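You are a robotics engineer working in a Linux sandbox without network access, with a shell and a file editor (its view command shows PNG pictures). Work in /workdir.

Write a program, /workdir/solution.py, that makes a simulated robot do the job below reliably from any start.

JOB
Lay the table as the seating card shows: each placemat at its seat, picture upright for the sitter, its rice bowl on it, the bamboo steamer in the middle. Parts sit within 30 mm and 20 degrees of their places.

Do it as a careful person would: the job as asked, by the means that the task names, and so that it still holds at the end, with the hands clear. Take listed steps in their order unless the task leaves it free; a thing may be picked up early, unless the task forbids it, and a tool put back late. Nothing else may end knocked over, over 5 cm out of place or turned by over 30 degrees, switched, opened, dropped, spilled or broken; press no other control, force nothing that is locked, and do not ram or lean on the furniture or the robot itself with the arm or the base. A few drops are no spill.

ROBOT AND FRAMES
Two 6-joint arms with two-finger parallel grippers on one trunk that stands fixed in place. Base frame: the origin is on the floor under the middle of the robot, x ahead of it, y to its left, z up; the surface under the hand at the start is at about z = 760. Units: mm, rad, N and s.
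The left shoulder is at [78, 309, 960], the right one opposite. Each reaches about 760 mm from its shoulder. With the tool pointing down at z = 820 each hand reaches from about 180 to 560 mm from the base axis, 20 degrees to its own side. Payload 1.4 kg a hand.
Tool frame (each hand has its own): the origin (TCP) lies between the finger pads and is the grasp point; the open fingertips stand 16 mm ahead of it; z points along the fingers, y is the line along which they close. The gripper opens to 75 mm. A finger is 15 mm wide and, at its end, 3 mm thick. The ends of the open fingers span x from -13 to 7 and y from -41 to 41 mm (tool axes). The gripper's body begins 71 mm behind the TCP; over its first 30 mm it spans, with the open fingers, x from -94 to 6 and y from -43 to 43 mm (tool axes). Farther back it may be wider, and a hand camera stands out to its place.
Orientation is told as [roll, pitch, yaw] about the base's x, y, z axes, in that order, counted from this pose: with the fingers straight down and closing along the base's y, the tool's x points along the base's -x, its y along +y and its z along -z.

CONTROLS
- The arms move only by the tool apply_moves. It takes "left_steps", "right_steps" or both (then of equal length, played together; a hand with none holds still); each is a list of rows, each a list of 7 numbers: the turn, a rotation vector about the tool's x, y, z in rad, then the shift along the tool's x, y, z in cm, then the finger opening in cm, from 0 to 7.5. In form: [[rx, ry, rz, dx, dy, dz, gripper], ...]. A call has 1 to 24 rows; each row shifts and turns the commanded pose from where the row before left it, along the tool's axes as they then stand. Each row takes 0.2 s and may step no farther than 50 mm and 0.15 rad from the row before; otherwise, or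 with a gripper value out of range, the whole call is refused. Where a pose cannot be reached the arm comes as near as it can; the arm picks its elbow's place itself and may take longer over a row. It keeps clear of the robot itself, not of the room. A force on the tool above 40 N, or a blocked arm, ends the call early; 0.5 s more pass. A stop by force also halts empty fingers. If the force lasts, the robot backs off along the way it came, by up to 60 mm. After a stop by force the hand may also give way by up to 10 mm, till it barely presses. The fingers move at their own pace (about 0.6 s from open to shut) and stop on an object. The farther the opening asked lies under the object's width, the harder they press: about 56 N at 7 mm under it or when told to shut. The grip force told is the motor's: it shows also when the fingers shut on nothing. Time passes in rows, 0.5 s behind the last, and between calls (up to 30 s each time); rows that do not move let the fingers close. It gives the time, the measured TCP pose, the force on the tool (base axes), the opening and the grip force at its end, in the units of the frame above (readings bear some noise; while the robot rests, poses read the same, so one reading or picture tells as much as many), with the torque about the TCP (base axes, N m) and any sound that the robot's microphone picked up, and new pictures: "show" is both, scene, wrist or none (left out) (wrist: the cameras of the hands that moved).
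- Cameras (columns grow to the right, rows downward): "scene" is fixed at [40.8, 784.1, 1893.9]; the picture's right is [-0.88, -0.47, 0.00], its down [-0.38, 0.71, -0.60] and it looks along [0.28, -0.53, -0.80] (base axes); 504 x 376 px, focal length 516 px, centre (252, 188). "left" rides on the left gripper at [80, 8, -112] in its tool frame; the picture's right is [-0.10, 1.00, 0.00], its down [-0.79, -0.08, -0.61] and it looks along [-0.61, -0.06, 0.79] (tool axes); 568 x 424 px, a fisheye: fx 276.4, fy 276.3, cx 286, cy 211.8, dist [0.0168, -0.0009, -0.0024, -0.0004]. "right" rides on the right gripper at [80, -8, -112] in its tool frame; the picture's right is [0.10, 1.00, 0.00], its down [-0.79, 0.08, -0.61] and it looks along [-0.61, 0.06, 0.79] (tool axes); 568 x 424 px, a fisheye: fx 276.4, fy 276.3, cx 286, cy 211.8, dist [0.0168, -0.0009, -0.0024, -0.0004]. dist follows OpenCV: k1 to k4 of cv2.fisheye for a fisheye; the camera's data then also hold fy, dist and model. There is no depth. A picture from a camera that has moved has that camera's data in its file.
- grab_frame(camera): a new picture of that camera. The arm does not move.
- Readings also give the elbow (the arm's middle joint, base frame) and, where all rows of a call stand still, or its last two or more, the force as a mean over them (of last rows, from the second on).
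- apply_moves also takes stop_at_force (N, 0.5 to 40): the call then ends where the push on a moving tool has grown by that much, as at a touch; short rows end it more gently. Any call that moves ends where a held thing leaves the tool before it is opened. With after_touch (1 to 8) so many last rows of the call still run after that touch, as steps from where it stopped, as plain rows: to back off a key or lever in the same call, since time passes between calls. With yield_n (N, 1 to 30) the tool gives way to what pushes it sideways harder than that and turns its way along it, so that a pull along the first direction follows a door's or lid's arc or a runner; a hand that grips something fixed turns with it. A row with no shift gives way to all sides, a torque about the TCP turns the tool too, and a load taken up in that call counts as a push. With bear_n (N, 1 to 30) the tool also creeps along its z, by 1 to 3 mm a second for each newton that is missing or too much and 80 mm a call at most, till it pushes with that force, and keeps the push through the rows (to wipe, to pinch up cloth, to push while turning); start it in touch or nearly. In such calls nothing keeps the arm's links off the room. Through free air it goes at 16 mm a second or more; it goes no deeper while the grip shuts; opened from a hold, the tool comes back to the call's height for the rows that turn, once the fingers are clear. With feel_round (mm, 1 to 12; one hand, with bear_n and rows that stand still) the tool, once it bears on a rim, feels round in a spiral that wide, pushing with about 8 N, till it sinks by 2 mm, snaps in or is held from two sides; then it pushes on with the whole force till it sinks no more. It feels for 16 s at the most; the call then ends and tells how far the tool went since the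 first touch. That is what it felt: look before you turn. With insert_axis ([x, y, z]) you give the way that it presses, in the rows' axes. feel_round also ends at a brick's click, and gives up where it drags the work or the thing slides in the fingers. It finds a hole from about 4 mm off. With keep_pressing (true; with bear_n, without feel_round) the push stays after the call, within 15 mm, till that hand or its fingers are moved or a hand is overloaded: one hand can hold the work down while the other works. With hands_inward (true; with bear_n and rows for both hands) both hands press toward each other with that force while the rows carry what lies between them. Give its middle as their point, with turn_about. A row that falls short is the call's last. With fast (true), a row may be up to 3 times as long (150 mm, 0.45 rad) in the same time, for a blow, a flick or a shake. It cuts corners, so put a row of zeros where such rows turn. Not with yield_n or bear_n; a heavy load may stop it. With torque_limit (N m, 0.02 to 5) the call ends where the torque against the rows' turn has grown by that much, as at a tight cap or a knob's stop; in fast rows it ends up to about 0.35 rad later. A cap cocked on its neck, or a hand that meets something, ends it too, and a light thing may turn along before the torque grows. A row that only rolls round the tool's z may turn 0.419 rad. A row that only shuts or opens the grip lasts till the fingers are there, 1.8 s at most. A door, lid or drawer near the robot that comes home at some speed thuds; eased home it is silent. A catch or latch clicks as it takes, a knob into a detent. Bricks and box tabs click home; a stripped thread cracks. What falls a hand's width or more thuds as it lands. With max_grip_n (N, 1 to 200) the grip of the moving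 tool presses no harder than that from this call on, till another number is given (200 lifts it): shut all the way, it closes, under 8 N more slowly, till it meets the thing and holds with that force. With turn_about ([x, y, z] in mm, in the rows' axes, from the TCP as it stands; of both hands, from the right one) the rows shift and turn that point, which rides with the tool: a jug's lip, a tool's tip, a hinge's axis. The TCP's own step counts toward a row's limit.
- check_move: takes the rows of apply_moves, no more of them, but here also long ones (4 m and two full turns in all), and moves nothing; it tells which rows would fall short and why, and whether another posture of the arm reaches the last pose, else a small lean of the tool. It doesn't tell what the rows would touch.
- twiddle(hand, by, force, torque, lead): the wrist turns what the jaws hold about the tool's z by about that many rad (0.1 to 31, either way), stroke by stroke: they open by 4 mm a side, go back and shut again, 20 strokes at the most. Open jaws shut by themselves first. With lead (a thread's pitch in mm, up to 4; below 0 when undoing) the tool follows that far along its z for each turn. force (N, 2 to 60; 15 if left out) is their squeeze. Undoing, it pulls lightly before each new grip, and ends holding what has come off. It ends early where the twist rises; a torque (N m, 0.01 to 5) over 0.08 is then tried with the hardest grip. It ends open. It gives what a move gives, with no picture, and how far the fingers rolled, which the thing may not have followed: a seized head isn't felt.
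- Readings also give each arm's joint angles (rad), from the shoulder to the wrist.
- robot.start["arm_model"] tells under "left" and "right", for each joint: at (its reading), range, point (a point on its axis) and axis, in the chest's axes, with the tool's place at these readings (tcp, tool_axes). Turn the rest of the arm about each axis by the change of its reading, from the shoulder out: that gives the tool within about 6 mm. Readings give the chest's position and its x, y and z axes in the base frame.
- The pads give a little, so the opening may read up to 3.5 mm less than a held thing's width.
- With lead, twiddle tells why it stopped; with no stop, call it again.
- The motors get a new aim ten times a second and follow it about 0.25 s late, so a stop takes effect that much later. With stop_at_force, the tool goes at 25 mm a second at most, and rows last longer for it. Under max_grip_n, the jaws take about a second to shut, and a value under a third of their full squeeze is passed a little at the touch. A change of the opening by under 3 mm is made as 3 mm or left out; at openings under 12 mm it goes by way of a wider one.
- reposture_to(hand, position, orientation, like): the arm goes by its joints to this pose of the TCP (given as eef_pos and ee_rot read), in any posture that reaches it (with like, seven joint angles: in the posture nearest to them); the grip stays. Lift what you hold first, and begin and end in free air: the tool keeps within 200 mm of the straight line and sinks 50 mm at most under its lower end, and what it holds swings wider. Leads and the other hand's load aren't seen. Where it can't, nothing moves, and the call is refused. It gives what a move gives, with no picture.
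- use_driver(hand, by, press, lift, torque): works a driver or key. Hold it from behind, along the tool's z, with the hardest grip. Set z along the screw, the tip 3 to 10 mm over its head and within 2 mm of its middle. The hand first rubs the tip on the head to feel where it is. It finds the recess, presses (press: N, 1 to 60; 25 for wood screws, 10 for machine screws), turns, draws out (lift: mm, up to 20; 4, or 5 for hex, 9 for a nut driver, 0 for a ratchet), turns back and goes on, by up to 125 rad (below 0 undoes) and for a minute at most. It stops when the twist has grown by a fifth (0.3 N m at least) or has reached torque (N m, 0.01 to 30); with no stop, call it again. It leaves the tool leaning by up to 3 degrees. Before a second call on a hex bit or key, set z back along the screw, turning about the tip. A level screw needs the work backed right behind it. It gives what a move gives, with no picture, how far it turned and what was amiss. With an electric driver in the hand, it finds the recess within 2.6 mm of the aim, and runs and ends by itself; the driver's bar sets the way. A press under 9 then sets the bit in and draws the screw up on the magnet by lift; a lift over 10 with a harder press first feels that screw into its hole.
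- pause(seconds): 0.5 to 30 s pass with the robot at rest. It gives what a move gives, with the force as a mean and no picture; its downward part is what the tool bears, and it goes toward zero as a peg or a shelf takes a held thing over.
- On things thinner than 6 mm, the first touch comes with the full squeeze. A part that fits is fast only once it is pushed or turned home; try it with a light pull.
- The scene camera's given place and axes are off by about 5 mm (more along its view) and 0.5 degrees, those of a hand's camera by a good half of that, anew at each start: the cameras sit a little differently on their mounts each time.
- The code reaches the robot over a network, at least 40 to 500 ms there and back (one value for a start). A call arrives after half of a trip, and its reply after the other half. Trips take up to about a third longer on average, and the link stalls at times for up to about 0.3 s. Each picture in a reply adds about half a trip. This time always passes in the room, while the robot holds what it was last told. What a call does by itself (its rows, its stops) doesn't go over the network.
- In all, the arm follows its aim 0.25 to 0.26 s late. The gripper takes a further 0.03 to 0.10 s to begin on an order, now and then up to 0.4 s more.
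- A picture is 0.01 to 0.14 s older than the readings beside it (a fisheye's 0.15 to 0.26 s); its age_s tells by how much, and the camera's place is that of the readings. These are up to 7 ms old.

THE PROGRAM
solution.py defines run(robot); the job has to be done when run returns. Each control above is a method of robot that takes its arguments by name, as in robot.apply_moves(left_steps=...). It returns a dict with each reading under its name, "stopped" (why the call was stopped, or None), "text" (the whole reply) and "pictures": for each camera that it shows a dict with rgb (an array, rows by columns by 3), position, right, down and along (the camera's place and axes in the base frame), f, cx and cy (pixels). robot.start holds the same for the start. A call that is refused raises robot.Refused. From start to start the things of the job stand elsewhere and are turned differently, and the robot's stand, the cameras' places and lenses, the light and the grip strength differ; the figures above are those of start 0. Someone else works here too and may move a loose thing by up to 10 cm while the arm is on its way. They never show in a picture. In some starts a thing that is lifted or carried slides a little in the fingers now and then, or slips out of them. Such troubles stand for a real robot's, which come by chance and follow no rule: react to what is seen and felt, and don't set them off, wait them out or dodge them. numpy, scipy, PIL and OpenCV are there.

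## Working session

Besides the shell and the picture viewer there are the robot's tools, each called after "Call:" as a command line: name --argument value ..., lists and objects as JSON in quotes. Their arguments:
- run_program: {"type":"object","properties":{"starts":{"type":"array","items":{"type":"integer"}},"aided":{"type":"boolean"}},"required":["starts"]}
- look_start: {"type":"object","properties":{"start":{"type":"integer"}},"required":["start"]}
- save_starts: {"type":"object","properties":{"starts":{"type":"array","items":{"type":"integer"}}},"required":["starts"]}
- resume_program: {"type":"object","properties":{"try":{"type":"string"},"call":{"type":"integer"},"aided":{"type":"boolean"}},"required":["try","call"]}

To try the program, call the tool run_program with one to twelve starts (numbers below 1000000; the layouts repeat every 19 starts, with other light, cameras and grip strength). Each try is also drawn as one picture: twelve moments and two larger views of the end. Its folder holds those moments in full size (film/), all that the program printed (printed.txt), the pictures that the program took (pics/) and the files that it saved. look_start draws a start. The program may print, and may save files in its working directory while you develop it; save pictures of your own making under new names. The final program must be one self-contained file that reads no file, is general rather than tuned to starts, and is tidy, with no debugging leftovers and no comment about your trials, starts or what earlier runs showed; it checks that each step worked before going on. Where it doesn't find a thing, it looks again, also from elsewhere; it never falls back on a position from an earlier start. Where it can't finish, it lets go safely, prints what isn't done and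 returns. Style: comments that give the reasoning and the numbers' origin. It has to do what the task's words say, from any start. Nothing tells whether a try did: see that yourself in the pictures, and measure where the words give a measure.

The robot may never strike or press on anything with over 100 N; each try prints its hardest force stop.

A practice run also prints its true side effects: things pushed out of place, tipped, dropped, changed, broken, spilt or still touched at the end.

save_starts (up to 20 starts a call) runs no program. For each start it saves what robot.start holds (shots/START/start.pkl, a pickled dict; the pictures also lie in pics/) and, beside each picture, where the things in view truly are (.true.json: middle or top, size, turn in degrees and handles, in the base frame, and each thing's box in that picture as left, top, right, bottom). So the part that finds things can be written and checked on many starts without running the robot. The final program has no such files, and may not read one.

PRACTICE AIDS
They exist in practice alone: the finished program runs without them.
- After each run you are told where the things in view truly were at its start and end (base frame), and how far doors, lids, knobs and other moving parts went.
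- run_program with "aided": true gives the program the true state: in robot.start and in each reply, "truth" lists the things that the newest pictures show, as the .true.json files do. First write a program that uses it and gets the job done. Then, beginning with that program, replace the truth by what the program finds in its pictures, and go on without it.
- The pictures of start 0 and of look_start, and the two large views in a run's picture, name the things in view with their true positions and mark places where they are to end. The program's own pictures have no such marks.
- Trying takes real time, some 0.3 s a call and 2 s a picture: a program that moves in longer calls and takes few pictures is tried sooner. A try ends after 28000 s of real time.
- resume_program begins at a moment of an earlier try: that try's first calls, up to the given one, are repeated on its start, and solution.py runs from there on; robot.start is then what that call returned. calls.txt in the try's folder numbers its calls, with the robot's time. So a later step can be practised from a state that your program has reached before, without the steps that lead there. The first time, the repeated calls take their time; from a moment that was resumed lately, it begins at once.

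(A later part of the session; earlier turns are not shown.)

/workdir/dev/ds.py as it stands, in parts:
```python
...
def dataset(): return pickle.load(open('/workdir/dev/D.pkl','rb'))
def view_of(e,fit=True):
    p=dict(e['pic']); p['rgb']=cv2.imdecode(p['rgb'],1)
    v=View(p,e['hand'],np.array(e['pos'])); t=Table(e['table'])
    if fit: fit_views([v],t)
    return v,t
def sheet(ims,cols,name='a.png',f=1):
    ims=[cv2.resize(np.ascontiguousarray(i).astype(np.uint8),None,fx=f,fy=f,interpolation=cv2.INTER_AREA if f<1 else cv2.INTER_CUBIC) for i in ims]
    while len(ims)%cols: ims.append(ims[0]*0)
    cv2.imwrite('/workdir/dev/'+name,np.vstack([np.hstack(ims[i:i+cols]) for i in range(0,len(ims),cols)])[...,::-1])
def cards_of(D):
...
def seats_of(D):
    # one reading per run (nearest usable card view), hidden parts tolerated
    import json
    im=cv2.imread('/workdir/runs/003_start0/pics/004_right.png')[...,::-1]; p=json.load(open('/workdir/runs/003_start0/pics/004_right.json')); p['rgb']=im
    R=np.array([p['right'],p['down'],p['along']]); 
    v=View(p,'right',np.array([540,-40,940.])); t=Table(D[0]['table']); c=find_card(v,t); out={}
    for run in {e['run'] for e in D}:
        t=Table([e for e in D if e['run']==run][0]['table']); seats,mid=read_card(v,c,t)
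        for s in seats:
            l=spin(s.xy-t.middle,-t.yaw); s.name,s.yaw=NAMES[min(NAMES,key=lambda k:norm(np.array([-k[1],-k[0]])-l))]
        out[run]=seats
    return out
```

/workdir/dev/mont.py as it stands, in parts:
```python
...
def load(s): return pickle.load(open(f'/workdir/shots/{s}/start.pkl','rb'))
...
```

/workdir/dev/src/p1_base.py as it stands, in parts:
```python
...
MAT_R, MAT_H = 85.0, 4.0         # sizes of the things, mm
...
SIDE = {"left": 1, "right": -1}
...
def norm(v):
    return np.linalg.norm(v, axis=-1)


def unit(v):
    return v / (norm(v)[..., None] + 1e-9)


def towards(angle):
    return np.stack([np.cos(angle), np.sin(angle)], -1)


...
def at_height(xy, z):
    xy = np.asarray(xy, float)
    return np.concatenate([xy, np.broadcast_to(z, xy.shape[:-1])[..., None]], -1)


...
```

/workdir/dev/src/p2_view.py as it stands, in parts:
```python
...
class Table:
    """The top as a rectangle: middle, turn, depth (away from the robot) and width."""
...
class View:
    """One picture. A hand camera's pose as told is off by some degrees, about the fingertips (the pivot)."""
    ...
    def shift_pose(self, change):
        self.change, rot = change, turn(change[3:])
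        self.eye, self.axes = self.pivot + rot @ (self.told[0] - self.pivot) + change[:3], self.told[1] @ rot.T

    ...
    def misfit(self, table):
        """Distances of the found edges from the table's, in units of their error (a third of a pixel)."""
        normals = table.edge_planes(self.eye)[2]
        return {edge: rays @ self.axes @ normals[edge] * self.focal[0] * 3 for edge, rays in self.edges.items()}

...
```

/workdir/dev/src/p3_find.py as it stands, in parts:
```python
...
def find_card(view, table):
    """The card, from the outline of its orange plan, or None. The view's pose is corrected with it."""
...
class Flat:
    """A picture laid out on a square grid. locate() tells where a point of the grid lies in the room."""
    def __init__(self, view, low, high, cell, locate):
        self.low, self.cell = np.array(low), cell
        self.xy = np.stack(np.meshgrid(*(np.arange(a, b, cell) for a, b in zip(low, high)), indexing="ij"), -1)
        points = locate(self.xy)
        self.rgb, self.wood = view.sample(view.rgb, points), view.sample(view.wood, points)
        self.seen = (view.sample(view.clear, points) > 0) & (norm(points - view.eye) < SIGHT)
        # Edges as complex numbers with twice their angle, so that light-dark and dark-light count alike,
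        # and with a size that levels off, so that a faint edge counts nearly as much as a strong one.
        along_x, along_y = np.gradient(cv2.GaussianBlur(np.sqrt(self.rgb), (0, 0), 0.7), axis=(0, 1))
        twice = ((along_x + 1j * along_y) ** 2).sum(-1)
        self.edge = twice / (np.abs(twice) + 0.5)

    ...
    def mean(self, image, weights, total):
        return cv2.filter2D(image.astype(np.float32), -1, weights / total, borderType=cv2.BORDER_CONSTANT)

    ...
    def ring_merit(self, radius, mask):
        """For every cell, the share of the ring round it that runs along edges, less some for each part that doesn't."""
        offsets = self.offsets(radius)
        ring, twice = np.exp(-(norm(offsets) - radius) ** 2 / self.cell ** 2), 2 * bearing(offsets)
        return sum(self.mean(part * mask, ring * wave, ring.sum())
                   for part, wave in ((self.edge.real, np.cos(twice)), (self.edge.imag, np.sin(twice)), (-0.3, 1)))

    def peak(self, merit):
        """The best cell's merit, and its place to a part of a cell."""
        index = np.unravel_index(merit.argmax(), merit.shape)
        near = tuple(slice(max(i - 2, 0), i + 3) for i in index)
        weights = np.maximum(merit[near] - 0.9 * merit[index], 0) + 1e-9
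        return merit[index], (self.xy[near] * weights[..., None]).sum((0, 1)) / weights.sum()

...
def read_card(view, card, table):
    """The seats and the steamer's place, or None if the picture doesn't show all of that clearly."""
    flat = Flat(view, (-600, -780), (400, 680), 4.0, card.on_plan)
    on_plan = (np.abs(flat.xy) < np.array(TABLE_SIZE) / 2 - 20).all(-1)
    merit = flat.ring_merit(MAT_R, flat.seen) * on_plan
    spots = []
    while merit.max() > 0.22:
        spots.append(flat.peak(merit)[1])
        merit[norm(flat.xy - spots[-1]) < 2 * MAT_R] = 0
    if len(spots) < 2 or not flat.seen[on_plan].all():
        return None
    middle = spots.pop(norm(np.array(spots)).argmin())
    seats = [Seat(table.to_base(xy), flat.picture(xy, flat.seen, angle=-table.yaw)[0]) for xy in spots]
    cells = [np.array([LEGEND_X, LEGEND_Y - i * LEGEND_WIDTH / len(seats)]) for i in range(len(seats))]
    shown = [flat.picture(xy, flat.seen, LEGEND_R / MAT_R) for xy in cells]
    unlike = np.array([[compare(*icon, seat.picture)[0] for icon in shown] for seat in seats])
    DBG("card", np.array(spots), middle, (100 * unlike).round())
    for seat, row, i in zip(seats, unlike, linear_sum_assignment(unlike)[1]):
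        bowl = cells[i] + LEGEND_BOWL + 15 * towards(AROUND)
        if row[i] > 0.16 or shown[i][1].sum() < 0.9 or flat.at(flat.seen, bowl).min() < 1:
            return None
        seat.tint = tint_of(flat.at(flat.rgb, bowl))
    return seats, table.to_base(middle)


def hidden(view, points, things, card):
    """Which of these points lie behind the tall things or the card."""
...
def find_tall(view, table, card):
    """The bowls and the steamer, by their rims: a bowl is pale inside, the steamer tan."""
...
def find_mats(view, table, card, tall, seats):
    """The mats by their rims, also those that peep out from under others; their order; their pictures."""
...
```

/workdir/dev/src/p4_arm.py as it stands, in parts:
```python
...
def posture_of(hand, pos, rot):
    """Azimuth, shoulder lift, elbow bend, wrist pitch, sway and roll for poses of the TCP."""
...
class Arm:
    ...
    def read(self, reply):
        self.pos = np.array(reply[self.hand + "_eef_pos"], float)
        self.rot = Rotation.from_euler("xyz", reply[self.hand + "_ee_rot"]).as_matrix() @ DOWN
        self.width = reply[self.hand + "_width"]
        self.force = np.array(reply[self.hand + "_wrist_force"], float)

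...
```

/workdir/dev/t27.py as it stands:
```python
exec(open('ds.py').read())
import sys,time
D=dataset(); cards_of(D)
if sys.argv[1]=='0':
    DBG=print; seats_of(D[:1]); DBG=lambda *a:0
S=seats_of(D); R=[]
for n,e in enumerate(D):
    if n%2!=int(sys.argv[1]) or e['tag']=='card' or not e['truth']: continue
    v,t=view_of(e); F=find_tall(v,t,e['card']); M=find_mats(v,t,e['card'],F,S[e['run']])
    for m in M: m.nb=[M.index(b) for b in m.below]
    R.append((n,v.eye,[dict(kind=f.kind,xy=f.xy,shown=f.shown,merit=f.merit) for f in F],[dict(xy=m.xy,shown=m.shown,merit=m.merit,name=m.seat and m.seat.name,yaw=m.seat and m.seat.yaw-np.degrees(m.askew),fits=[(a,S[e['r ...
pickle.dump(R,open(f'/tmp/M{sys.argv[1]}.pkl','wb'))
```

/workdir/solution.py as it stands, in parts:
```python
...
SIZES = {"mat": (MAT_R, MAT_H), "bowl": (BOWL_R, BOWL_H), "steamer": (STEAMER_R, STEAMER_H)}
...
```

```bash
cd /workdir/dev; cat > t30.py <<'E'
exec(open('ds.py').read())
import json
D=dataset()
im=cv2.imread('/workdir/runs/003_start0/pics/004_right.png')[...,::-1]; p=json.load(open('/workdir/runs/003_start0/pics/004_right.json')); p['rgb']=im
v=View(p,'right',np.array([540,-40,940.])); t=Table(D[0]['table']); c=find_card(v,t)
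flat = Flat(v, (-600, -780), (400, 680), 4.0, c.on_plan)
m=flat.ring_merit(MAT_R,flat.seen)
for k in range(9):
    b,xy=flat.peak(m); print(round(float(b),2),xy); m[norm(flat.xy-xy)<120]=-1
sheet([flat.rgb[::-1,::-1],np.abs(flat.edge)[::-1,::-1,None].repeat(3,2)*255],2,f=2)
E
python3 t30.py
```

```text
0.47 [-26.7  -0.2]
0.39 [ -11.  -497.3]
0.33 [-242.9    0. ]
0.28 [-11.9 496.9]
0.09 [144.  277.6]
0.05 [-548. -664.]
0.04 [ 144.  -276.5]
0.01 [-529.7 -529.7]
0.0 [-528.  580.]
```

View /workdir/dev/a.png

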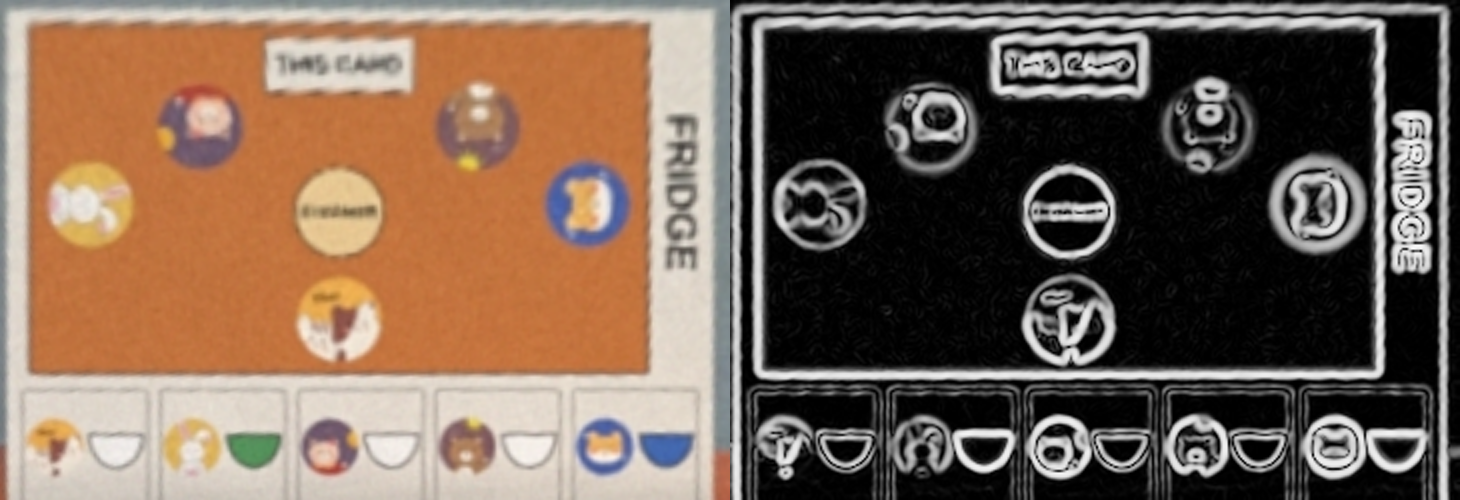

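```bash
cd /workdir/dev; sed -i 's|self.edge = twice / (np.abs(twice) + 0.5)|self.edge = twice / (np.abs(twice) + 0.15)|; s|while merit.max() > 0.22:|while merit.max() > 0.15:|' src/p3_find.py; python3 t30.py;  export OMP_NUM_THREADS=1; time (python3 t27.py 0 & python3 t27.py 1; wait); python3 t28.py
```

```text
0.59 [-26.5  -1.1]
0.58 [ -10.9 -497.3]
0.5 [-243.1    0.1]
0.49 [-10.7 497.6]
0.32 [144.2 278.2]
0.25 [ 144.3 -277.8]
0.12 [-453.5 -668. ]
0.08 [-531. -532.]
0.08 [-529.4  578.1]
card [[ -10.9 -497.3]
 [-243.1    0.1]
 [ -10.7  497.6]
 [ 144.2  278.2]
 [ 144.3 -277.8]] [-26.5  -1.1] [[42. 32. 30. 32.  8.]
 [ 7. 27. 39. 30. 41.]
 [27.  5. 24. 21. 32.]
 [38. 25.  8. 25. 31.]
 [29. 21. 24.  7. 31.]]
892 false 210 [(0, '', np.float32(0.14), 0.29, 395, None, np.float64(0.12), np.float64(0.14)), (2, '', np.float32(0.12), 1.0, 475, None, np.float64(0.0), np.float64(0.0)), (3, '', np.float32(0.16), 0.33, 497, None, np.float64(0.22), np.float64(0.24)), (5, '', np.float32(0.21), 0.45, 516, None, np.float64(0.37), np.float64(0.32)), (5, '', np.float32(0.12), 0.38, 472, None, np.float64(0.11), np.float64(0.07)), (7, '', np.float32(0.22), 1.0, 462, None, np.float64(1.0), np.float64(0.24)), (8, '', np.float32(0.12), 1.0, 446, None, np.float64(0.0), np.float64(0.0)), (9, '', np.float32(0.13), 1.0, 436, None, np.float64(0.0), np.float64(0.0)), (10, '', np.float32(0.2), 1.0, 398, None, np.float64(0.0), np.float64(0.0)), (11, '', np.float32(0.14), 1.0, 419, None, np.float64(0.0), np.float64(0.0)), (18, '', np.float32(0.22), 1.0, 530, None, np.float64(0.0), np.float64(0.0)), (19, '', np.float32(0.15), 0.67, 545, None, np.float64(0.0), np.float64(0.0)), (20, '', np.float32(0.13), 0.58, 548, None, np.float64(0.0), np.float64(0.0)), (22, '', np.float32(0.16), 0.29, 395, None, np.float64(0.13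), np.float64(0.14)), (23, '', np.float32(0.13), 1.0, 446, None, np.float64(0.0), np.float64(0.0)), (24, '', np.float32(0.11), 1.0, 474, None, np.float64(0.0), np.float64(0.0)), (25, '', np.float32(0.16), 0.34, 496, None, np.float64(0.22), np.float64(0.24)), (27, '', np.float32(0.19), 0.45, 517, None, np.float64(0.37), np.float64(0.32)), (27, '', np.float32(0.12), 0.38, 473, None, np.float64(0.11), np.float64(0.08)), (30, 'hover', np.float32(0.19), 0.31, 325, None, np.float64(0.13), np.float64(0.1)), (30, 'hover', np.float32(0.08), 0.35, 306, None, np.float64(0.05), np.float64(0.22)), (31, '', np.float32(0.22), 1.0, 465, None, np.float64(1.0), np.float64(0.24)), (32, 'hover', np.float32(0.08), 0.38, 379, None, np.float64(0.2), np.float64(0.08)), (35, '', np.float32(0.17), 0.41, 642, None, np.float64(0.26), np.float64(0.31)), (35, '', np.float32(0.14), 0.69, 460, None, np.float64(0.0), np.float64(0.0))]
wrong []
order 28 [(34, 'dog', 'brow', 0.85, 1.0), (34, 'cat', 'brow', 0.85, 1.0), (74, 'pink', 'dog ', 0.5, 1.0), (80, 'cat', 'brow', 1.0, 0.7), (86, 'cat', 'dog ', 0.57, 0.57), (87, 'cat', 'dog ', 0.52, 0.53), (88, 'cat', 'dog ', 0.51, 0.52), (89, 'cat', 'dog ', 0.5, 0.51), (90, 'cat', 'dog ', 0.5, 0.52), (91, 'cat', 'dog ', 0.54, 0.55), (95, 'dog', 'brow', 0.62, 0.76), (97, 'dog', 'brow', 0.9, 1.0), (102, 'cat', 'dog ', 1.0, 0.98), (104, 'cat', 'dog ', 0.44, 0.46), (124, 'pink', 'dog ', 0.86, 0.4), (133, 'dog', 'brow', 0.79, 0.88), (134, 'cat', 'dog ', 0.57, 0.57), (138, 'dog', 'brow', 1.0, 1.0), (138, 'cat', 'brow', 1.0, 1.0), (139, 'rabbit', 'brow', 1.0, 1.0)]
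miss 32 [(5, 'pink', 1.0, 437), (9, 'pink', 1.0, 558), (10, 'pink', 0.77, 445), (23, 'pink', 0.76, 386), (27, 'pink', 1.0, 438), (35, 'rabb', 0.85, 420), (35, 'pink', 0.85, 429), (59, 'rabb', 0.87, 383), (102, 'rabb', 0.99, 450), (102, 'pink', 1.0, 455), (113, 'pink', 1.0, 466), (115, 'pink', 1.0, 464), (120, 'dog ', 0.77, 368), (138, 'pink', 1.0, 443), (140, 'pink', 1.0, 437), (163, 'rabb', 1.0, 342), (163, 'pink', 1.0, 347), (208, 'rabb', 0.78, 423), (213, 'rabb', 0.76, 464), (226, 'rabb', 0.87, 398), (226, 'pink', 0.86, 407), (227, 'rabb', 0.82, 449), (227, 'pink', 0.89, 455), (231, 'rabb', 0.77, 486), (231, 'pink', 0.81, 493), (231, 'brow', 0.83, 402), (235, 'pink', 0.88, 434), (249, 'rabb', 0.81, 464), (249, 'pink', 0.78, 473), (265, 'rabb', 1.0, 430), (280, 'pink', 1.0, 443), (282, 'pink', 0.77, 472)]
cat 14 err [ 6.31 10.59 11.91] yaw [-2. -1. -0.  0.  0.] unnamed 1 own [0.08 0.19 0.4 ] other [0.29 0.3  0.31] merit [0.33 0.41 0.6 ]
rabbit 107 err [ 5.63 18.03 29.47] yaw [-3. -2.  0.  1.  7.] unnamed 4 own [0.07 0.17 0.25] other [0.2  0.22 0.24] merit [0.21 0.23 0.36]
dog 68 err [ 7.4  11.67 18.13] yaw [-6.  -1.2  0.   1.   2. ] unnamed 28 own [0.12 0.24 0.25] other [0.32 0.33 0.35] merit [0.08 0.21 0.51]
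pink 38 err [ 3.99 10.03 17.56] yaw [-2. -2.  0.  1.  3.] unnamed 1 own [0.07 0.16 0.28] other [0.22 0.26 0.27] merit [0.33 0.35 0.49]
brown 78 err [ 6.04 12.56 23.41] yaw [-3. -3.  0.  1.  4.] unnamed 5 own [0.08 0.15 0.22] other [0.21 0.22 0.23] merit [0.09 0.21 0.38]
real	2m35.716s
user	4m55.489s
sys	0m1.114s
```

```bash
cd /workdir/dev; cat > t31.py <<'E'
exec(open('ds.py').read())
import sys
D=dataset(); cards_of(D); S=seats_of(D); ims=[]
for n in map(int,sys.argv[1:]):
    e=D[n]; v,t=view_of(e); F=find_tall(v,t,e['card']); M=find_mats(v,t,e['card'],F,S[e['run']])
    c=np.mean([x['centre'][:2] for k,x in e['state'].items() if k[-3:]=='mat'],0)
    fl=Flat(v,c-(170,230),c+(170,230),1.,lambda xy:at_height(xy,764))
    hid=hidden(v,at_height(fl.xy,764),F,e['card'])
    im=(fl.rgb*np.where(fl.seen&~hid,1,.4)[...,None]).astype(np.uint8)[::-1,::-1].copy()
    for i,m in enumerate(M):
        p=(c+(170,230)-m.xy)[::-1]
        for q in p+85*towards(AROUND[::2]): cv2.circle(im,tuple(q.round().astype(int)),0,[(0,255,0),(0,255,255),(255,0,255),(255,255,255),(0,0,0)][i],2)
        cv2.putText(im,f"{i} {m.seat.name if m.seat else ''} {m.merit:.2f} {m.fits[0][0]:.2f} >{[M.index(b) for b in m.below]}",(2,14+14*i),0,.45,[(0,255,0),(0,255,255),(255,0,255),(255,255,255),(0,0,0)][i],1)
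    cv2.putText(im,str(n),(2,330),0,.6,(255,255,255),2); ims.append(im)
sheet(ims,4)
E
python3 t31.py 2 7 10 18 34 102 138 139 163 265 97 5
```

```text
(no output)
```

View /workdir/dev/a.png

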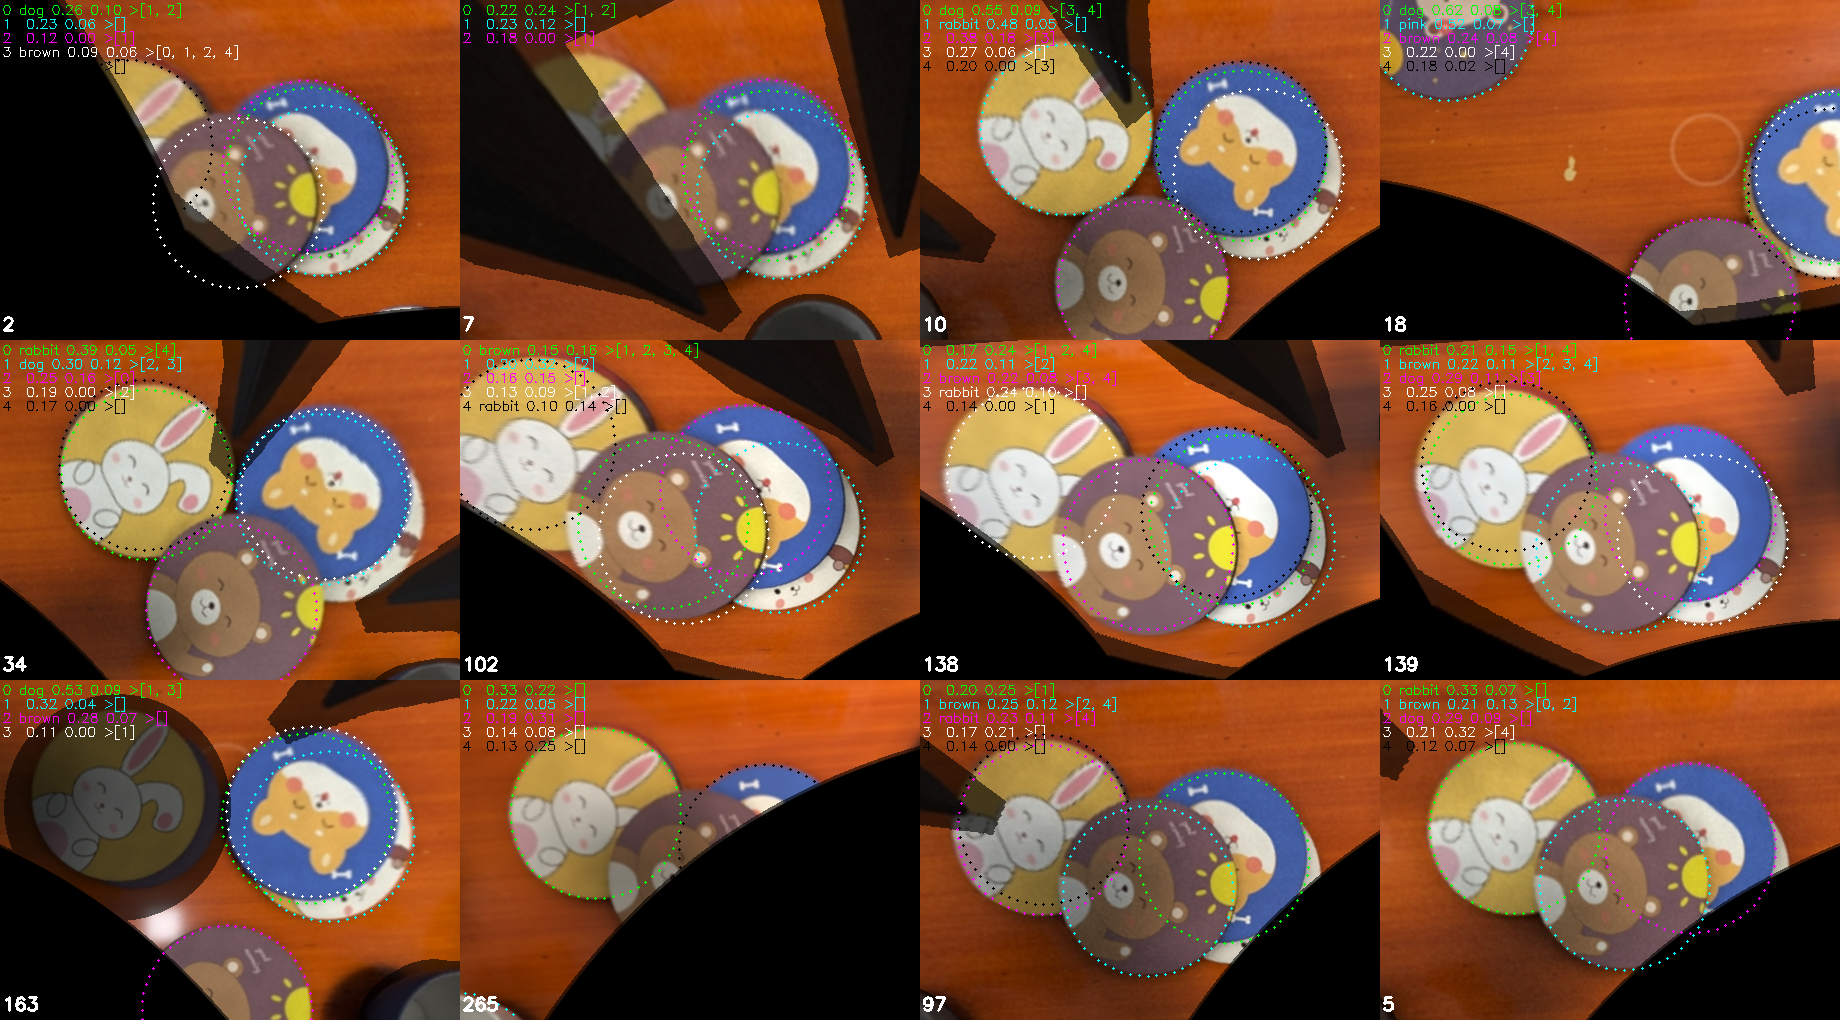

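```bash
cd /workdir/dev; cat > t32.py <<'E'
exec(open('ds.py').read())
D=dataset(); cards_of(D)
R={r[0]:r for r in pickle.load(open('/tmp/M0.pkl','rb'))+pickle.load(open('/tmp/M1.pkl','rb'))}
out=[]
for n,(_,eye,F,M) in sorted(R.items()):
    e=D[n]; v,t=view_of(e); obs=[]
    for f in F:
        T=[x for x in e['truth'] if x['name'].split()[-1]==f['kind'] and norm(np.array(x['centre'][:2])-f['xy'])<50]
        z=760+SIZES[f['kind']][1]
        if T and f['shown']>.75 and f['merit']>.25: obs.append((unit(at_height(f['xy'],z)-v.eye)@v.axes.T,at_height(T[0]['centre'][:2],z+(T[0]['centre'][2]-760-(z-760)/2))))
    for m in M:
        T=[x for x in e['truth'] if x['name'].split()[0]==m['name']]
        if T and m['shown']>.75 and m['w']>.7 and m['merit']>.3:
            lv=bool(m['below'])+any(M[b]['below'] for b in m['below'])
            obs.append((unit(at_height(m['xy'],764+4*lv)-v.eye)@v.axes.T,np.array(T[0]['centre'])+(0,0,2)))
    v.obs=obs; v.n=n; del v.rgb,v.wood,v.clear; out.append(v)
pickle.dump([v.__dict__ for v in out],open('V.pkl','wb'))
E
OMP_NUM_THREADS=1 python3 t32.py; cat > t33.py <<'E'
exec(open('ds.py').read())
import sys
D=dataset(); V=[]
for d in pickle.load(open('V.pkl','rb')): v=View.__new__(View); v.__dict__=d; V.append(v)
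def tool_rot(v,hand):
    s=SIDE[hand]; A=np.array([[-.1*s,1,0],[-.79,-.08*s,-.61],[-.61,-.06*s,.79]]); U,_,W=np.linalg.svd(A); return v.told[1].T@(U@W)
RES=[]
for run in ('025_start0','025_start4','025_start16','025_start8'):
    vs=[v for v in V if D[v.n]['run']==run]; t=Table(D[vs[0].n]['table'])
    for v in vs:
        def F(x):
            v.shift_pose(x*[8,8,8,.08,.08,.08])
            r=[(o@v.axes-unit(p-v.eye))*276/.8 for o,p in v.obs]+[m/3 for m in v.misfit(t).values()]
            return np.concatenate([x]+r)
        s=least_squares(F,np.zeros(6),loss='soft_l1'); F(s.x); sd=np.sqrt(np.diag(np.linalg.inv(s.jac.T@s.jac)))*[8,8,8,4.6,4.6,4.6]
        h=D[v.n]['hand']; Rt=tool_rot(v,h); po=posture_of(h,v.pivot,Rt)
        if sd[3:].max()<1.0: RES.append((run,h,v.n,np.degrees(po),v.change[:3],np.degrees(v.change[3:]@Rt),sd,len(v.obs),list(v.edges),s.cost))
last=None
for r in sorted(RES,key=lambda r:r[:3]):
    if r[:2]!=last: print(r[:2]); last=r[:2]; k=0
    k+=1
    if k<=9: print(' ',r[2],r[3].round().astype(int),'dp',r[4].round().astype(int),'rot(tool)',r[5],r[7],r[8],round(r[9]))
E
OMP_NUM_THREADS=1 python3 t33.py
```

```text
('025_start0', 'left')
  22 [ 17  34  42 171   0   0] dp [-6 -2  4] rot(tool) [-1.   1.6  1.3] 2 [0, 3] 1
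  23 [-27  30  43 151   0   0] dp [-1  0 -3] rot(tool) [-1.2  1.6  2.2] 3 [0, 1] 2
  29 [ 24  31  49 175   0   0] dp [ -3 -15   9] rot(tool) [-2.2  1.   1.3] 2 [0, 3] 2
  34 [-42  36  39 170   0   0] dp [-1  1  3] rot(tool) [-1.9  2.2  2.4] 3 [0, 2] 10
  37 [-23  36  39 162   0   0] dp [-3 -3  1] rot(tool) [-1.9  1.8  1.7] 2 [0, 1] 0
  38 [ -9  32  44 164   0  -1] dp [-3 -2  3] rot(tool) [-1.6  1.7  1.4] 3 [0, 1, 3] 1
  39 [ 14  35  39 166   0   0] dp [-2 -9  5] rot(tool) [-1.9  1.9  1.3] 2 [0, 3] 1
  40 [ -8  29  46 154   0  -1] dp [-2 -2  1] rot(tool) [-1.5  1.8  1.5] 2 [0, 1, 3] 1
  41 [ 19  35  41 166   0  -1] dp [ -3 -10   5] rot(tool) [-1.6  2.   1.3] 2 [0, 3] 1
('025_start0', 'right')
  25 [ 27  31  41 150   0   0] dp [ 3 -1 -1] rot(tool) [ 0.4 -0.4 -0.4] 2 [0, 3] 0
  27 [ 31  32  42 158   0   0] dp [ 6 -1  0] rot(tool) [ 0.4 -0.1 -0.5] 3 [0, 2, 3] 4
  31 [ 22   3  87 176   1   0] dp [ 3  1 -2] rot(tool) [ 0.6 -0.8  0.1] 3 [0, 1, 2] 10
  33 [-11  15  72 176   0   1] dp [ 8 -2  3] rot(tool) [-0.1  1.9  0.9] 4 [0, 1, 2] 11
  36 [ 38  33  40 154   0   1] dp [ 5  2 -2] rot(tool) [ 0.7 -0.1 -0.6] 4 [0, 2, 3] 6
  43 [ 18  33  43 166  -1   0] dp [ 1  1 -1] rot(tool) [ 0.3 -1.2  0.3] 1 [0, 1] 0
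  44 [ 15  33  42 165   0   0] dp [ 3  2 -2] rot(tool) [ 0.4 -0.6 -0.2] 1 [0, 1] 0
  45 [  3  29  48 161   0   0] dp [ 4 -1  0] rot(tool) [ 0.1 -0.3 -0.2] 2 [0, 1] 0
  46 [-15  34  40 161   0   1] dp [ 6 -7 -8] rot(tool) [-0.8 -0.6  0. ] 1 [0, 1] 1
('025_start16', 'left')
  148 [ 17  33  44 171   0   0] dp [ 0  4 -2] rot(tool) [-1.8 -2.6 -2.3] 1 [0, 3] 0
  149 [-27  30  43 151   0   0] dp [ 1 -4  4] rot(tool) [-1.7 -2.3 -1.9] 1 [0, 1] 1
  164 [-25  36  39 169   0   0] dp [ 3 -6 -3] rot(tool) [-1.7 -2.7 -1.5] 2 [0, 1] 1
  165 [-12  37  40 171   0  -1] dp [ 3 -2 -3] rot(tool) [-1.7 -2.9 -1.8] 3 [0, 1, 3] 1
  166 [ 15  35  42 172   0   0] dp [ 1  2 -1] rot(tool) [-1.7 -2.4 -2.3] 1 [0, 3] 0
  167 [ 25  36  40 170   0   0] dp [ 1  3 -1] rot(tool) [-1.8 -2.4 -2.3] 1 [0, 3] 0
  179 [-17  34  40 160   0   0] dp [ 4 -2  0] rot(tool) [-1.9 -3.1 -1.6] 2 [0, 1, 3] 1
  186 [ 11  34  39 154   0   0] dp [6 2 0] rot(tool) [-2.4 -2.3 -2.3] 1 [0, 3] 1
  187 [ -7  35  37 162   0   0] dp [ 4 -1  0] rot(tool) [-1.7 -2.6 -1.9] 3 [0, 1, 3] 1
('025_start16', 'right')
  150 [-17  34  43 171   0   0] dp [-1  1  0] rot(tool) [ 0.5  4.2 -0.2] 2 [0, 1] 0
  151 [ 27  30  43 150   0   0] dp [ 1 -5 -9] rot(tool) [ 1.6  4.4 -0.4] 1 [0, 3] 1
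  153 [ 34  30  45 161   0   0] dp [  2 -14  -4] rot(tool) [ 1.9  4.4 -0.2] 2 [0] 2
  156 [-12   7 109 187  16 -25] dp [-1 -2  5] rot(tool) [-0.   3.9  0.9] 2 [0, 1, 2] 2
  157 [ 25   3  87 178   1   0] dp [  3 -10   2] rot(tool) [ 1.7  4.3 -0.2] 3 [0, 1, 2] 2
  159 [ -9  12  76 176   0   0] dp [0 2 3] rot(tool) [ 1.5  3.8 -0.2] 4 [0, 1, 2] 3
  160 [  5  28  47 148   1   1] dp [-2  1 -5] rot(tool) [ 1.4  5.2 -0.1] 0 [0, 1] 1
  161 [  5  27  48 147   1   0] dp [-2  1 -4] rot(tool) [1.3 4.9 0.1] 0 [0, 1] 1
  168 [ 26  37  39 171   0   0] dp [-1 -8  0] rot(tool) [ 1.8  4.2 -0.5] 2 [0, 1] 1
('025_start4', 'left')
  72 [ 17  34  43 171   0   0] dp [ 1  4 -1] rot(tool) [ 0.4 -2.6 -0.2] 2 [0, 3] 2
  73 [-27  31  42 151   0   0] dp [ 7 -7  0] rot(tool) [ 0.5 -2.2  0.3] 2 [0, 1] 2
  79 [ -5  23  62 176   1  -1] dp [ 4 -1  2] rot(tool) [ 0.2 -1.2 -0.5] 2 [0, 1, 3] 3
  86 [ -5  28  48 147   1   0] dp [-1  1  2] rot(tool) [ 1.  -2.5  0.9] 0 [0, 1, 3] 0
  87 [ -4  28  47 146   1   0] dp [-1  1  2] rot(tool) [ 1.  -2.5  0.8] 0 [0, 1, 3] 0
  88 [ -4  25  51 145   1   0] dp [-1  1  2] rot(tool) [ 1.1 -2.5  0.8] 0 [0, 1, 3] 0
  89 [ -4  26  51 145   1   0] dp [-1  1  2] rot(tool) [ 1.1 -2.5  0.8] 0 [0, 1, 3] 0
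  90 [ -4  26  49 145   1   0] dp [-1  1  2] rot(tool) [ 1.1 -2.6  0.8] 0 [0, 1, 3] 0
  91 [ -5  25  51 145   0   0] dp [-1  1  3] rot(tool) [ 1.  -2.5  1. ] 0 [0, 1, 3] 0
('025_start4', 'right')
  74 [-17  33  44 170   0   0] dp [4 9 6] rot(tool) [1.3 2.6 2.3] 1 [0, 1] 1
  75 [ 27  30  42 150   0   0] dp [ 4 -2 -6] rot(tool) [-0.3  2.2 -0.2] 2 [0, 3] 1
  77 [ 31  33  40 159   0   0] dp [ 6 -3 -5] rot(tool) [-0.4  1.7 -0.8] 4 [0, 2, 3] 3
  81 [-32  20  66 176   1   0] dp [10  0 26] rot(tool) [-0.1  6.8  4. ] 1 [0, 1, 2] 9
  83 [-42  24  60 176   1   0] dp [-4  0 18] rot(tool) [0.  4.8 2.1] 2 [0, 1, 2] 22
  85 [-14  26  58 175   0   1] dp [5 7 5] rot(tool) [0.6 1.6 0.3] 2 [0, 1] 1
('025_start8', 'left')
  110 [ 17  34  43 171   0   0] dp [0 4 4] rot(tool) [ 3.5 -2.3 -2.5] 2 [0, 3] 1
  111 [-27  30  44 151   0   0] dp [ 0 -4  5] rot(tool) [ 2.5 -1.5 -2.3] 1 [0, 1] 1
  117 [ 30  20  67 175   1  -1] dp [0 5 4] rot(tool) [ 3.8 -1.9 -2.7] 2 [0, 3] 1
('025_start8', 'right')
  112 [-17  33  44 171   0   0] dp [ 0 -1  7] rot(tool) [-0.  -3.3  1.3] 1 [0, 1] 1
  113 [ 27  30  43 151   0   0] dp [-7  7  0] rot(tool) [-0.4 -3.9  0.2] 2 [0] 1
  115 [ 38  33  40 160   0   0] dp [-9  7  0] rot(tool) [ 0.1 -3.8  0.7] 4 [0, 2, 3] 5
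  118 [ -8  13 102 187  16 -22] dp [-1 -2  1] rot(tool) [ 1.2 -4.3  0.4] 2 [0, 1, 2] 5
  119 [ 34   3  87 178   0   0] dp [-6  9  0] rot(tool) [ 0.3 -3.9  1. ] 3 [0, 1, 2] 10
  120 [  7  50  40 179   0 -21] dp [-4  3  5] rot(tool) [ 1.3 -2.8  1. ] 2 [0, 1] 1
  122 [ 10  28  48 147   0   0] dp [ 1 -1  2] rot(tool) [ 0.6 -3.2  1.4] 0 [0, 1] 0
  123 [ 10  27  49 146   1   0] dp [ 1 -1  2] rot(tool) [ 0.8 -3.4  1.4] 0 [0, 1] 0
  124 [ 10  28  47 146   1   0] dp [ 1 -1  2] rot(tool) [ 0.7 -3.3  1.3] 0 [0, 1] 0
```

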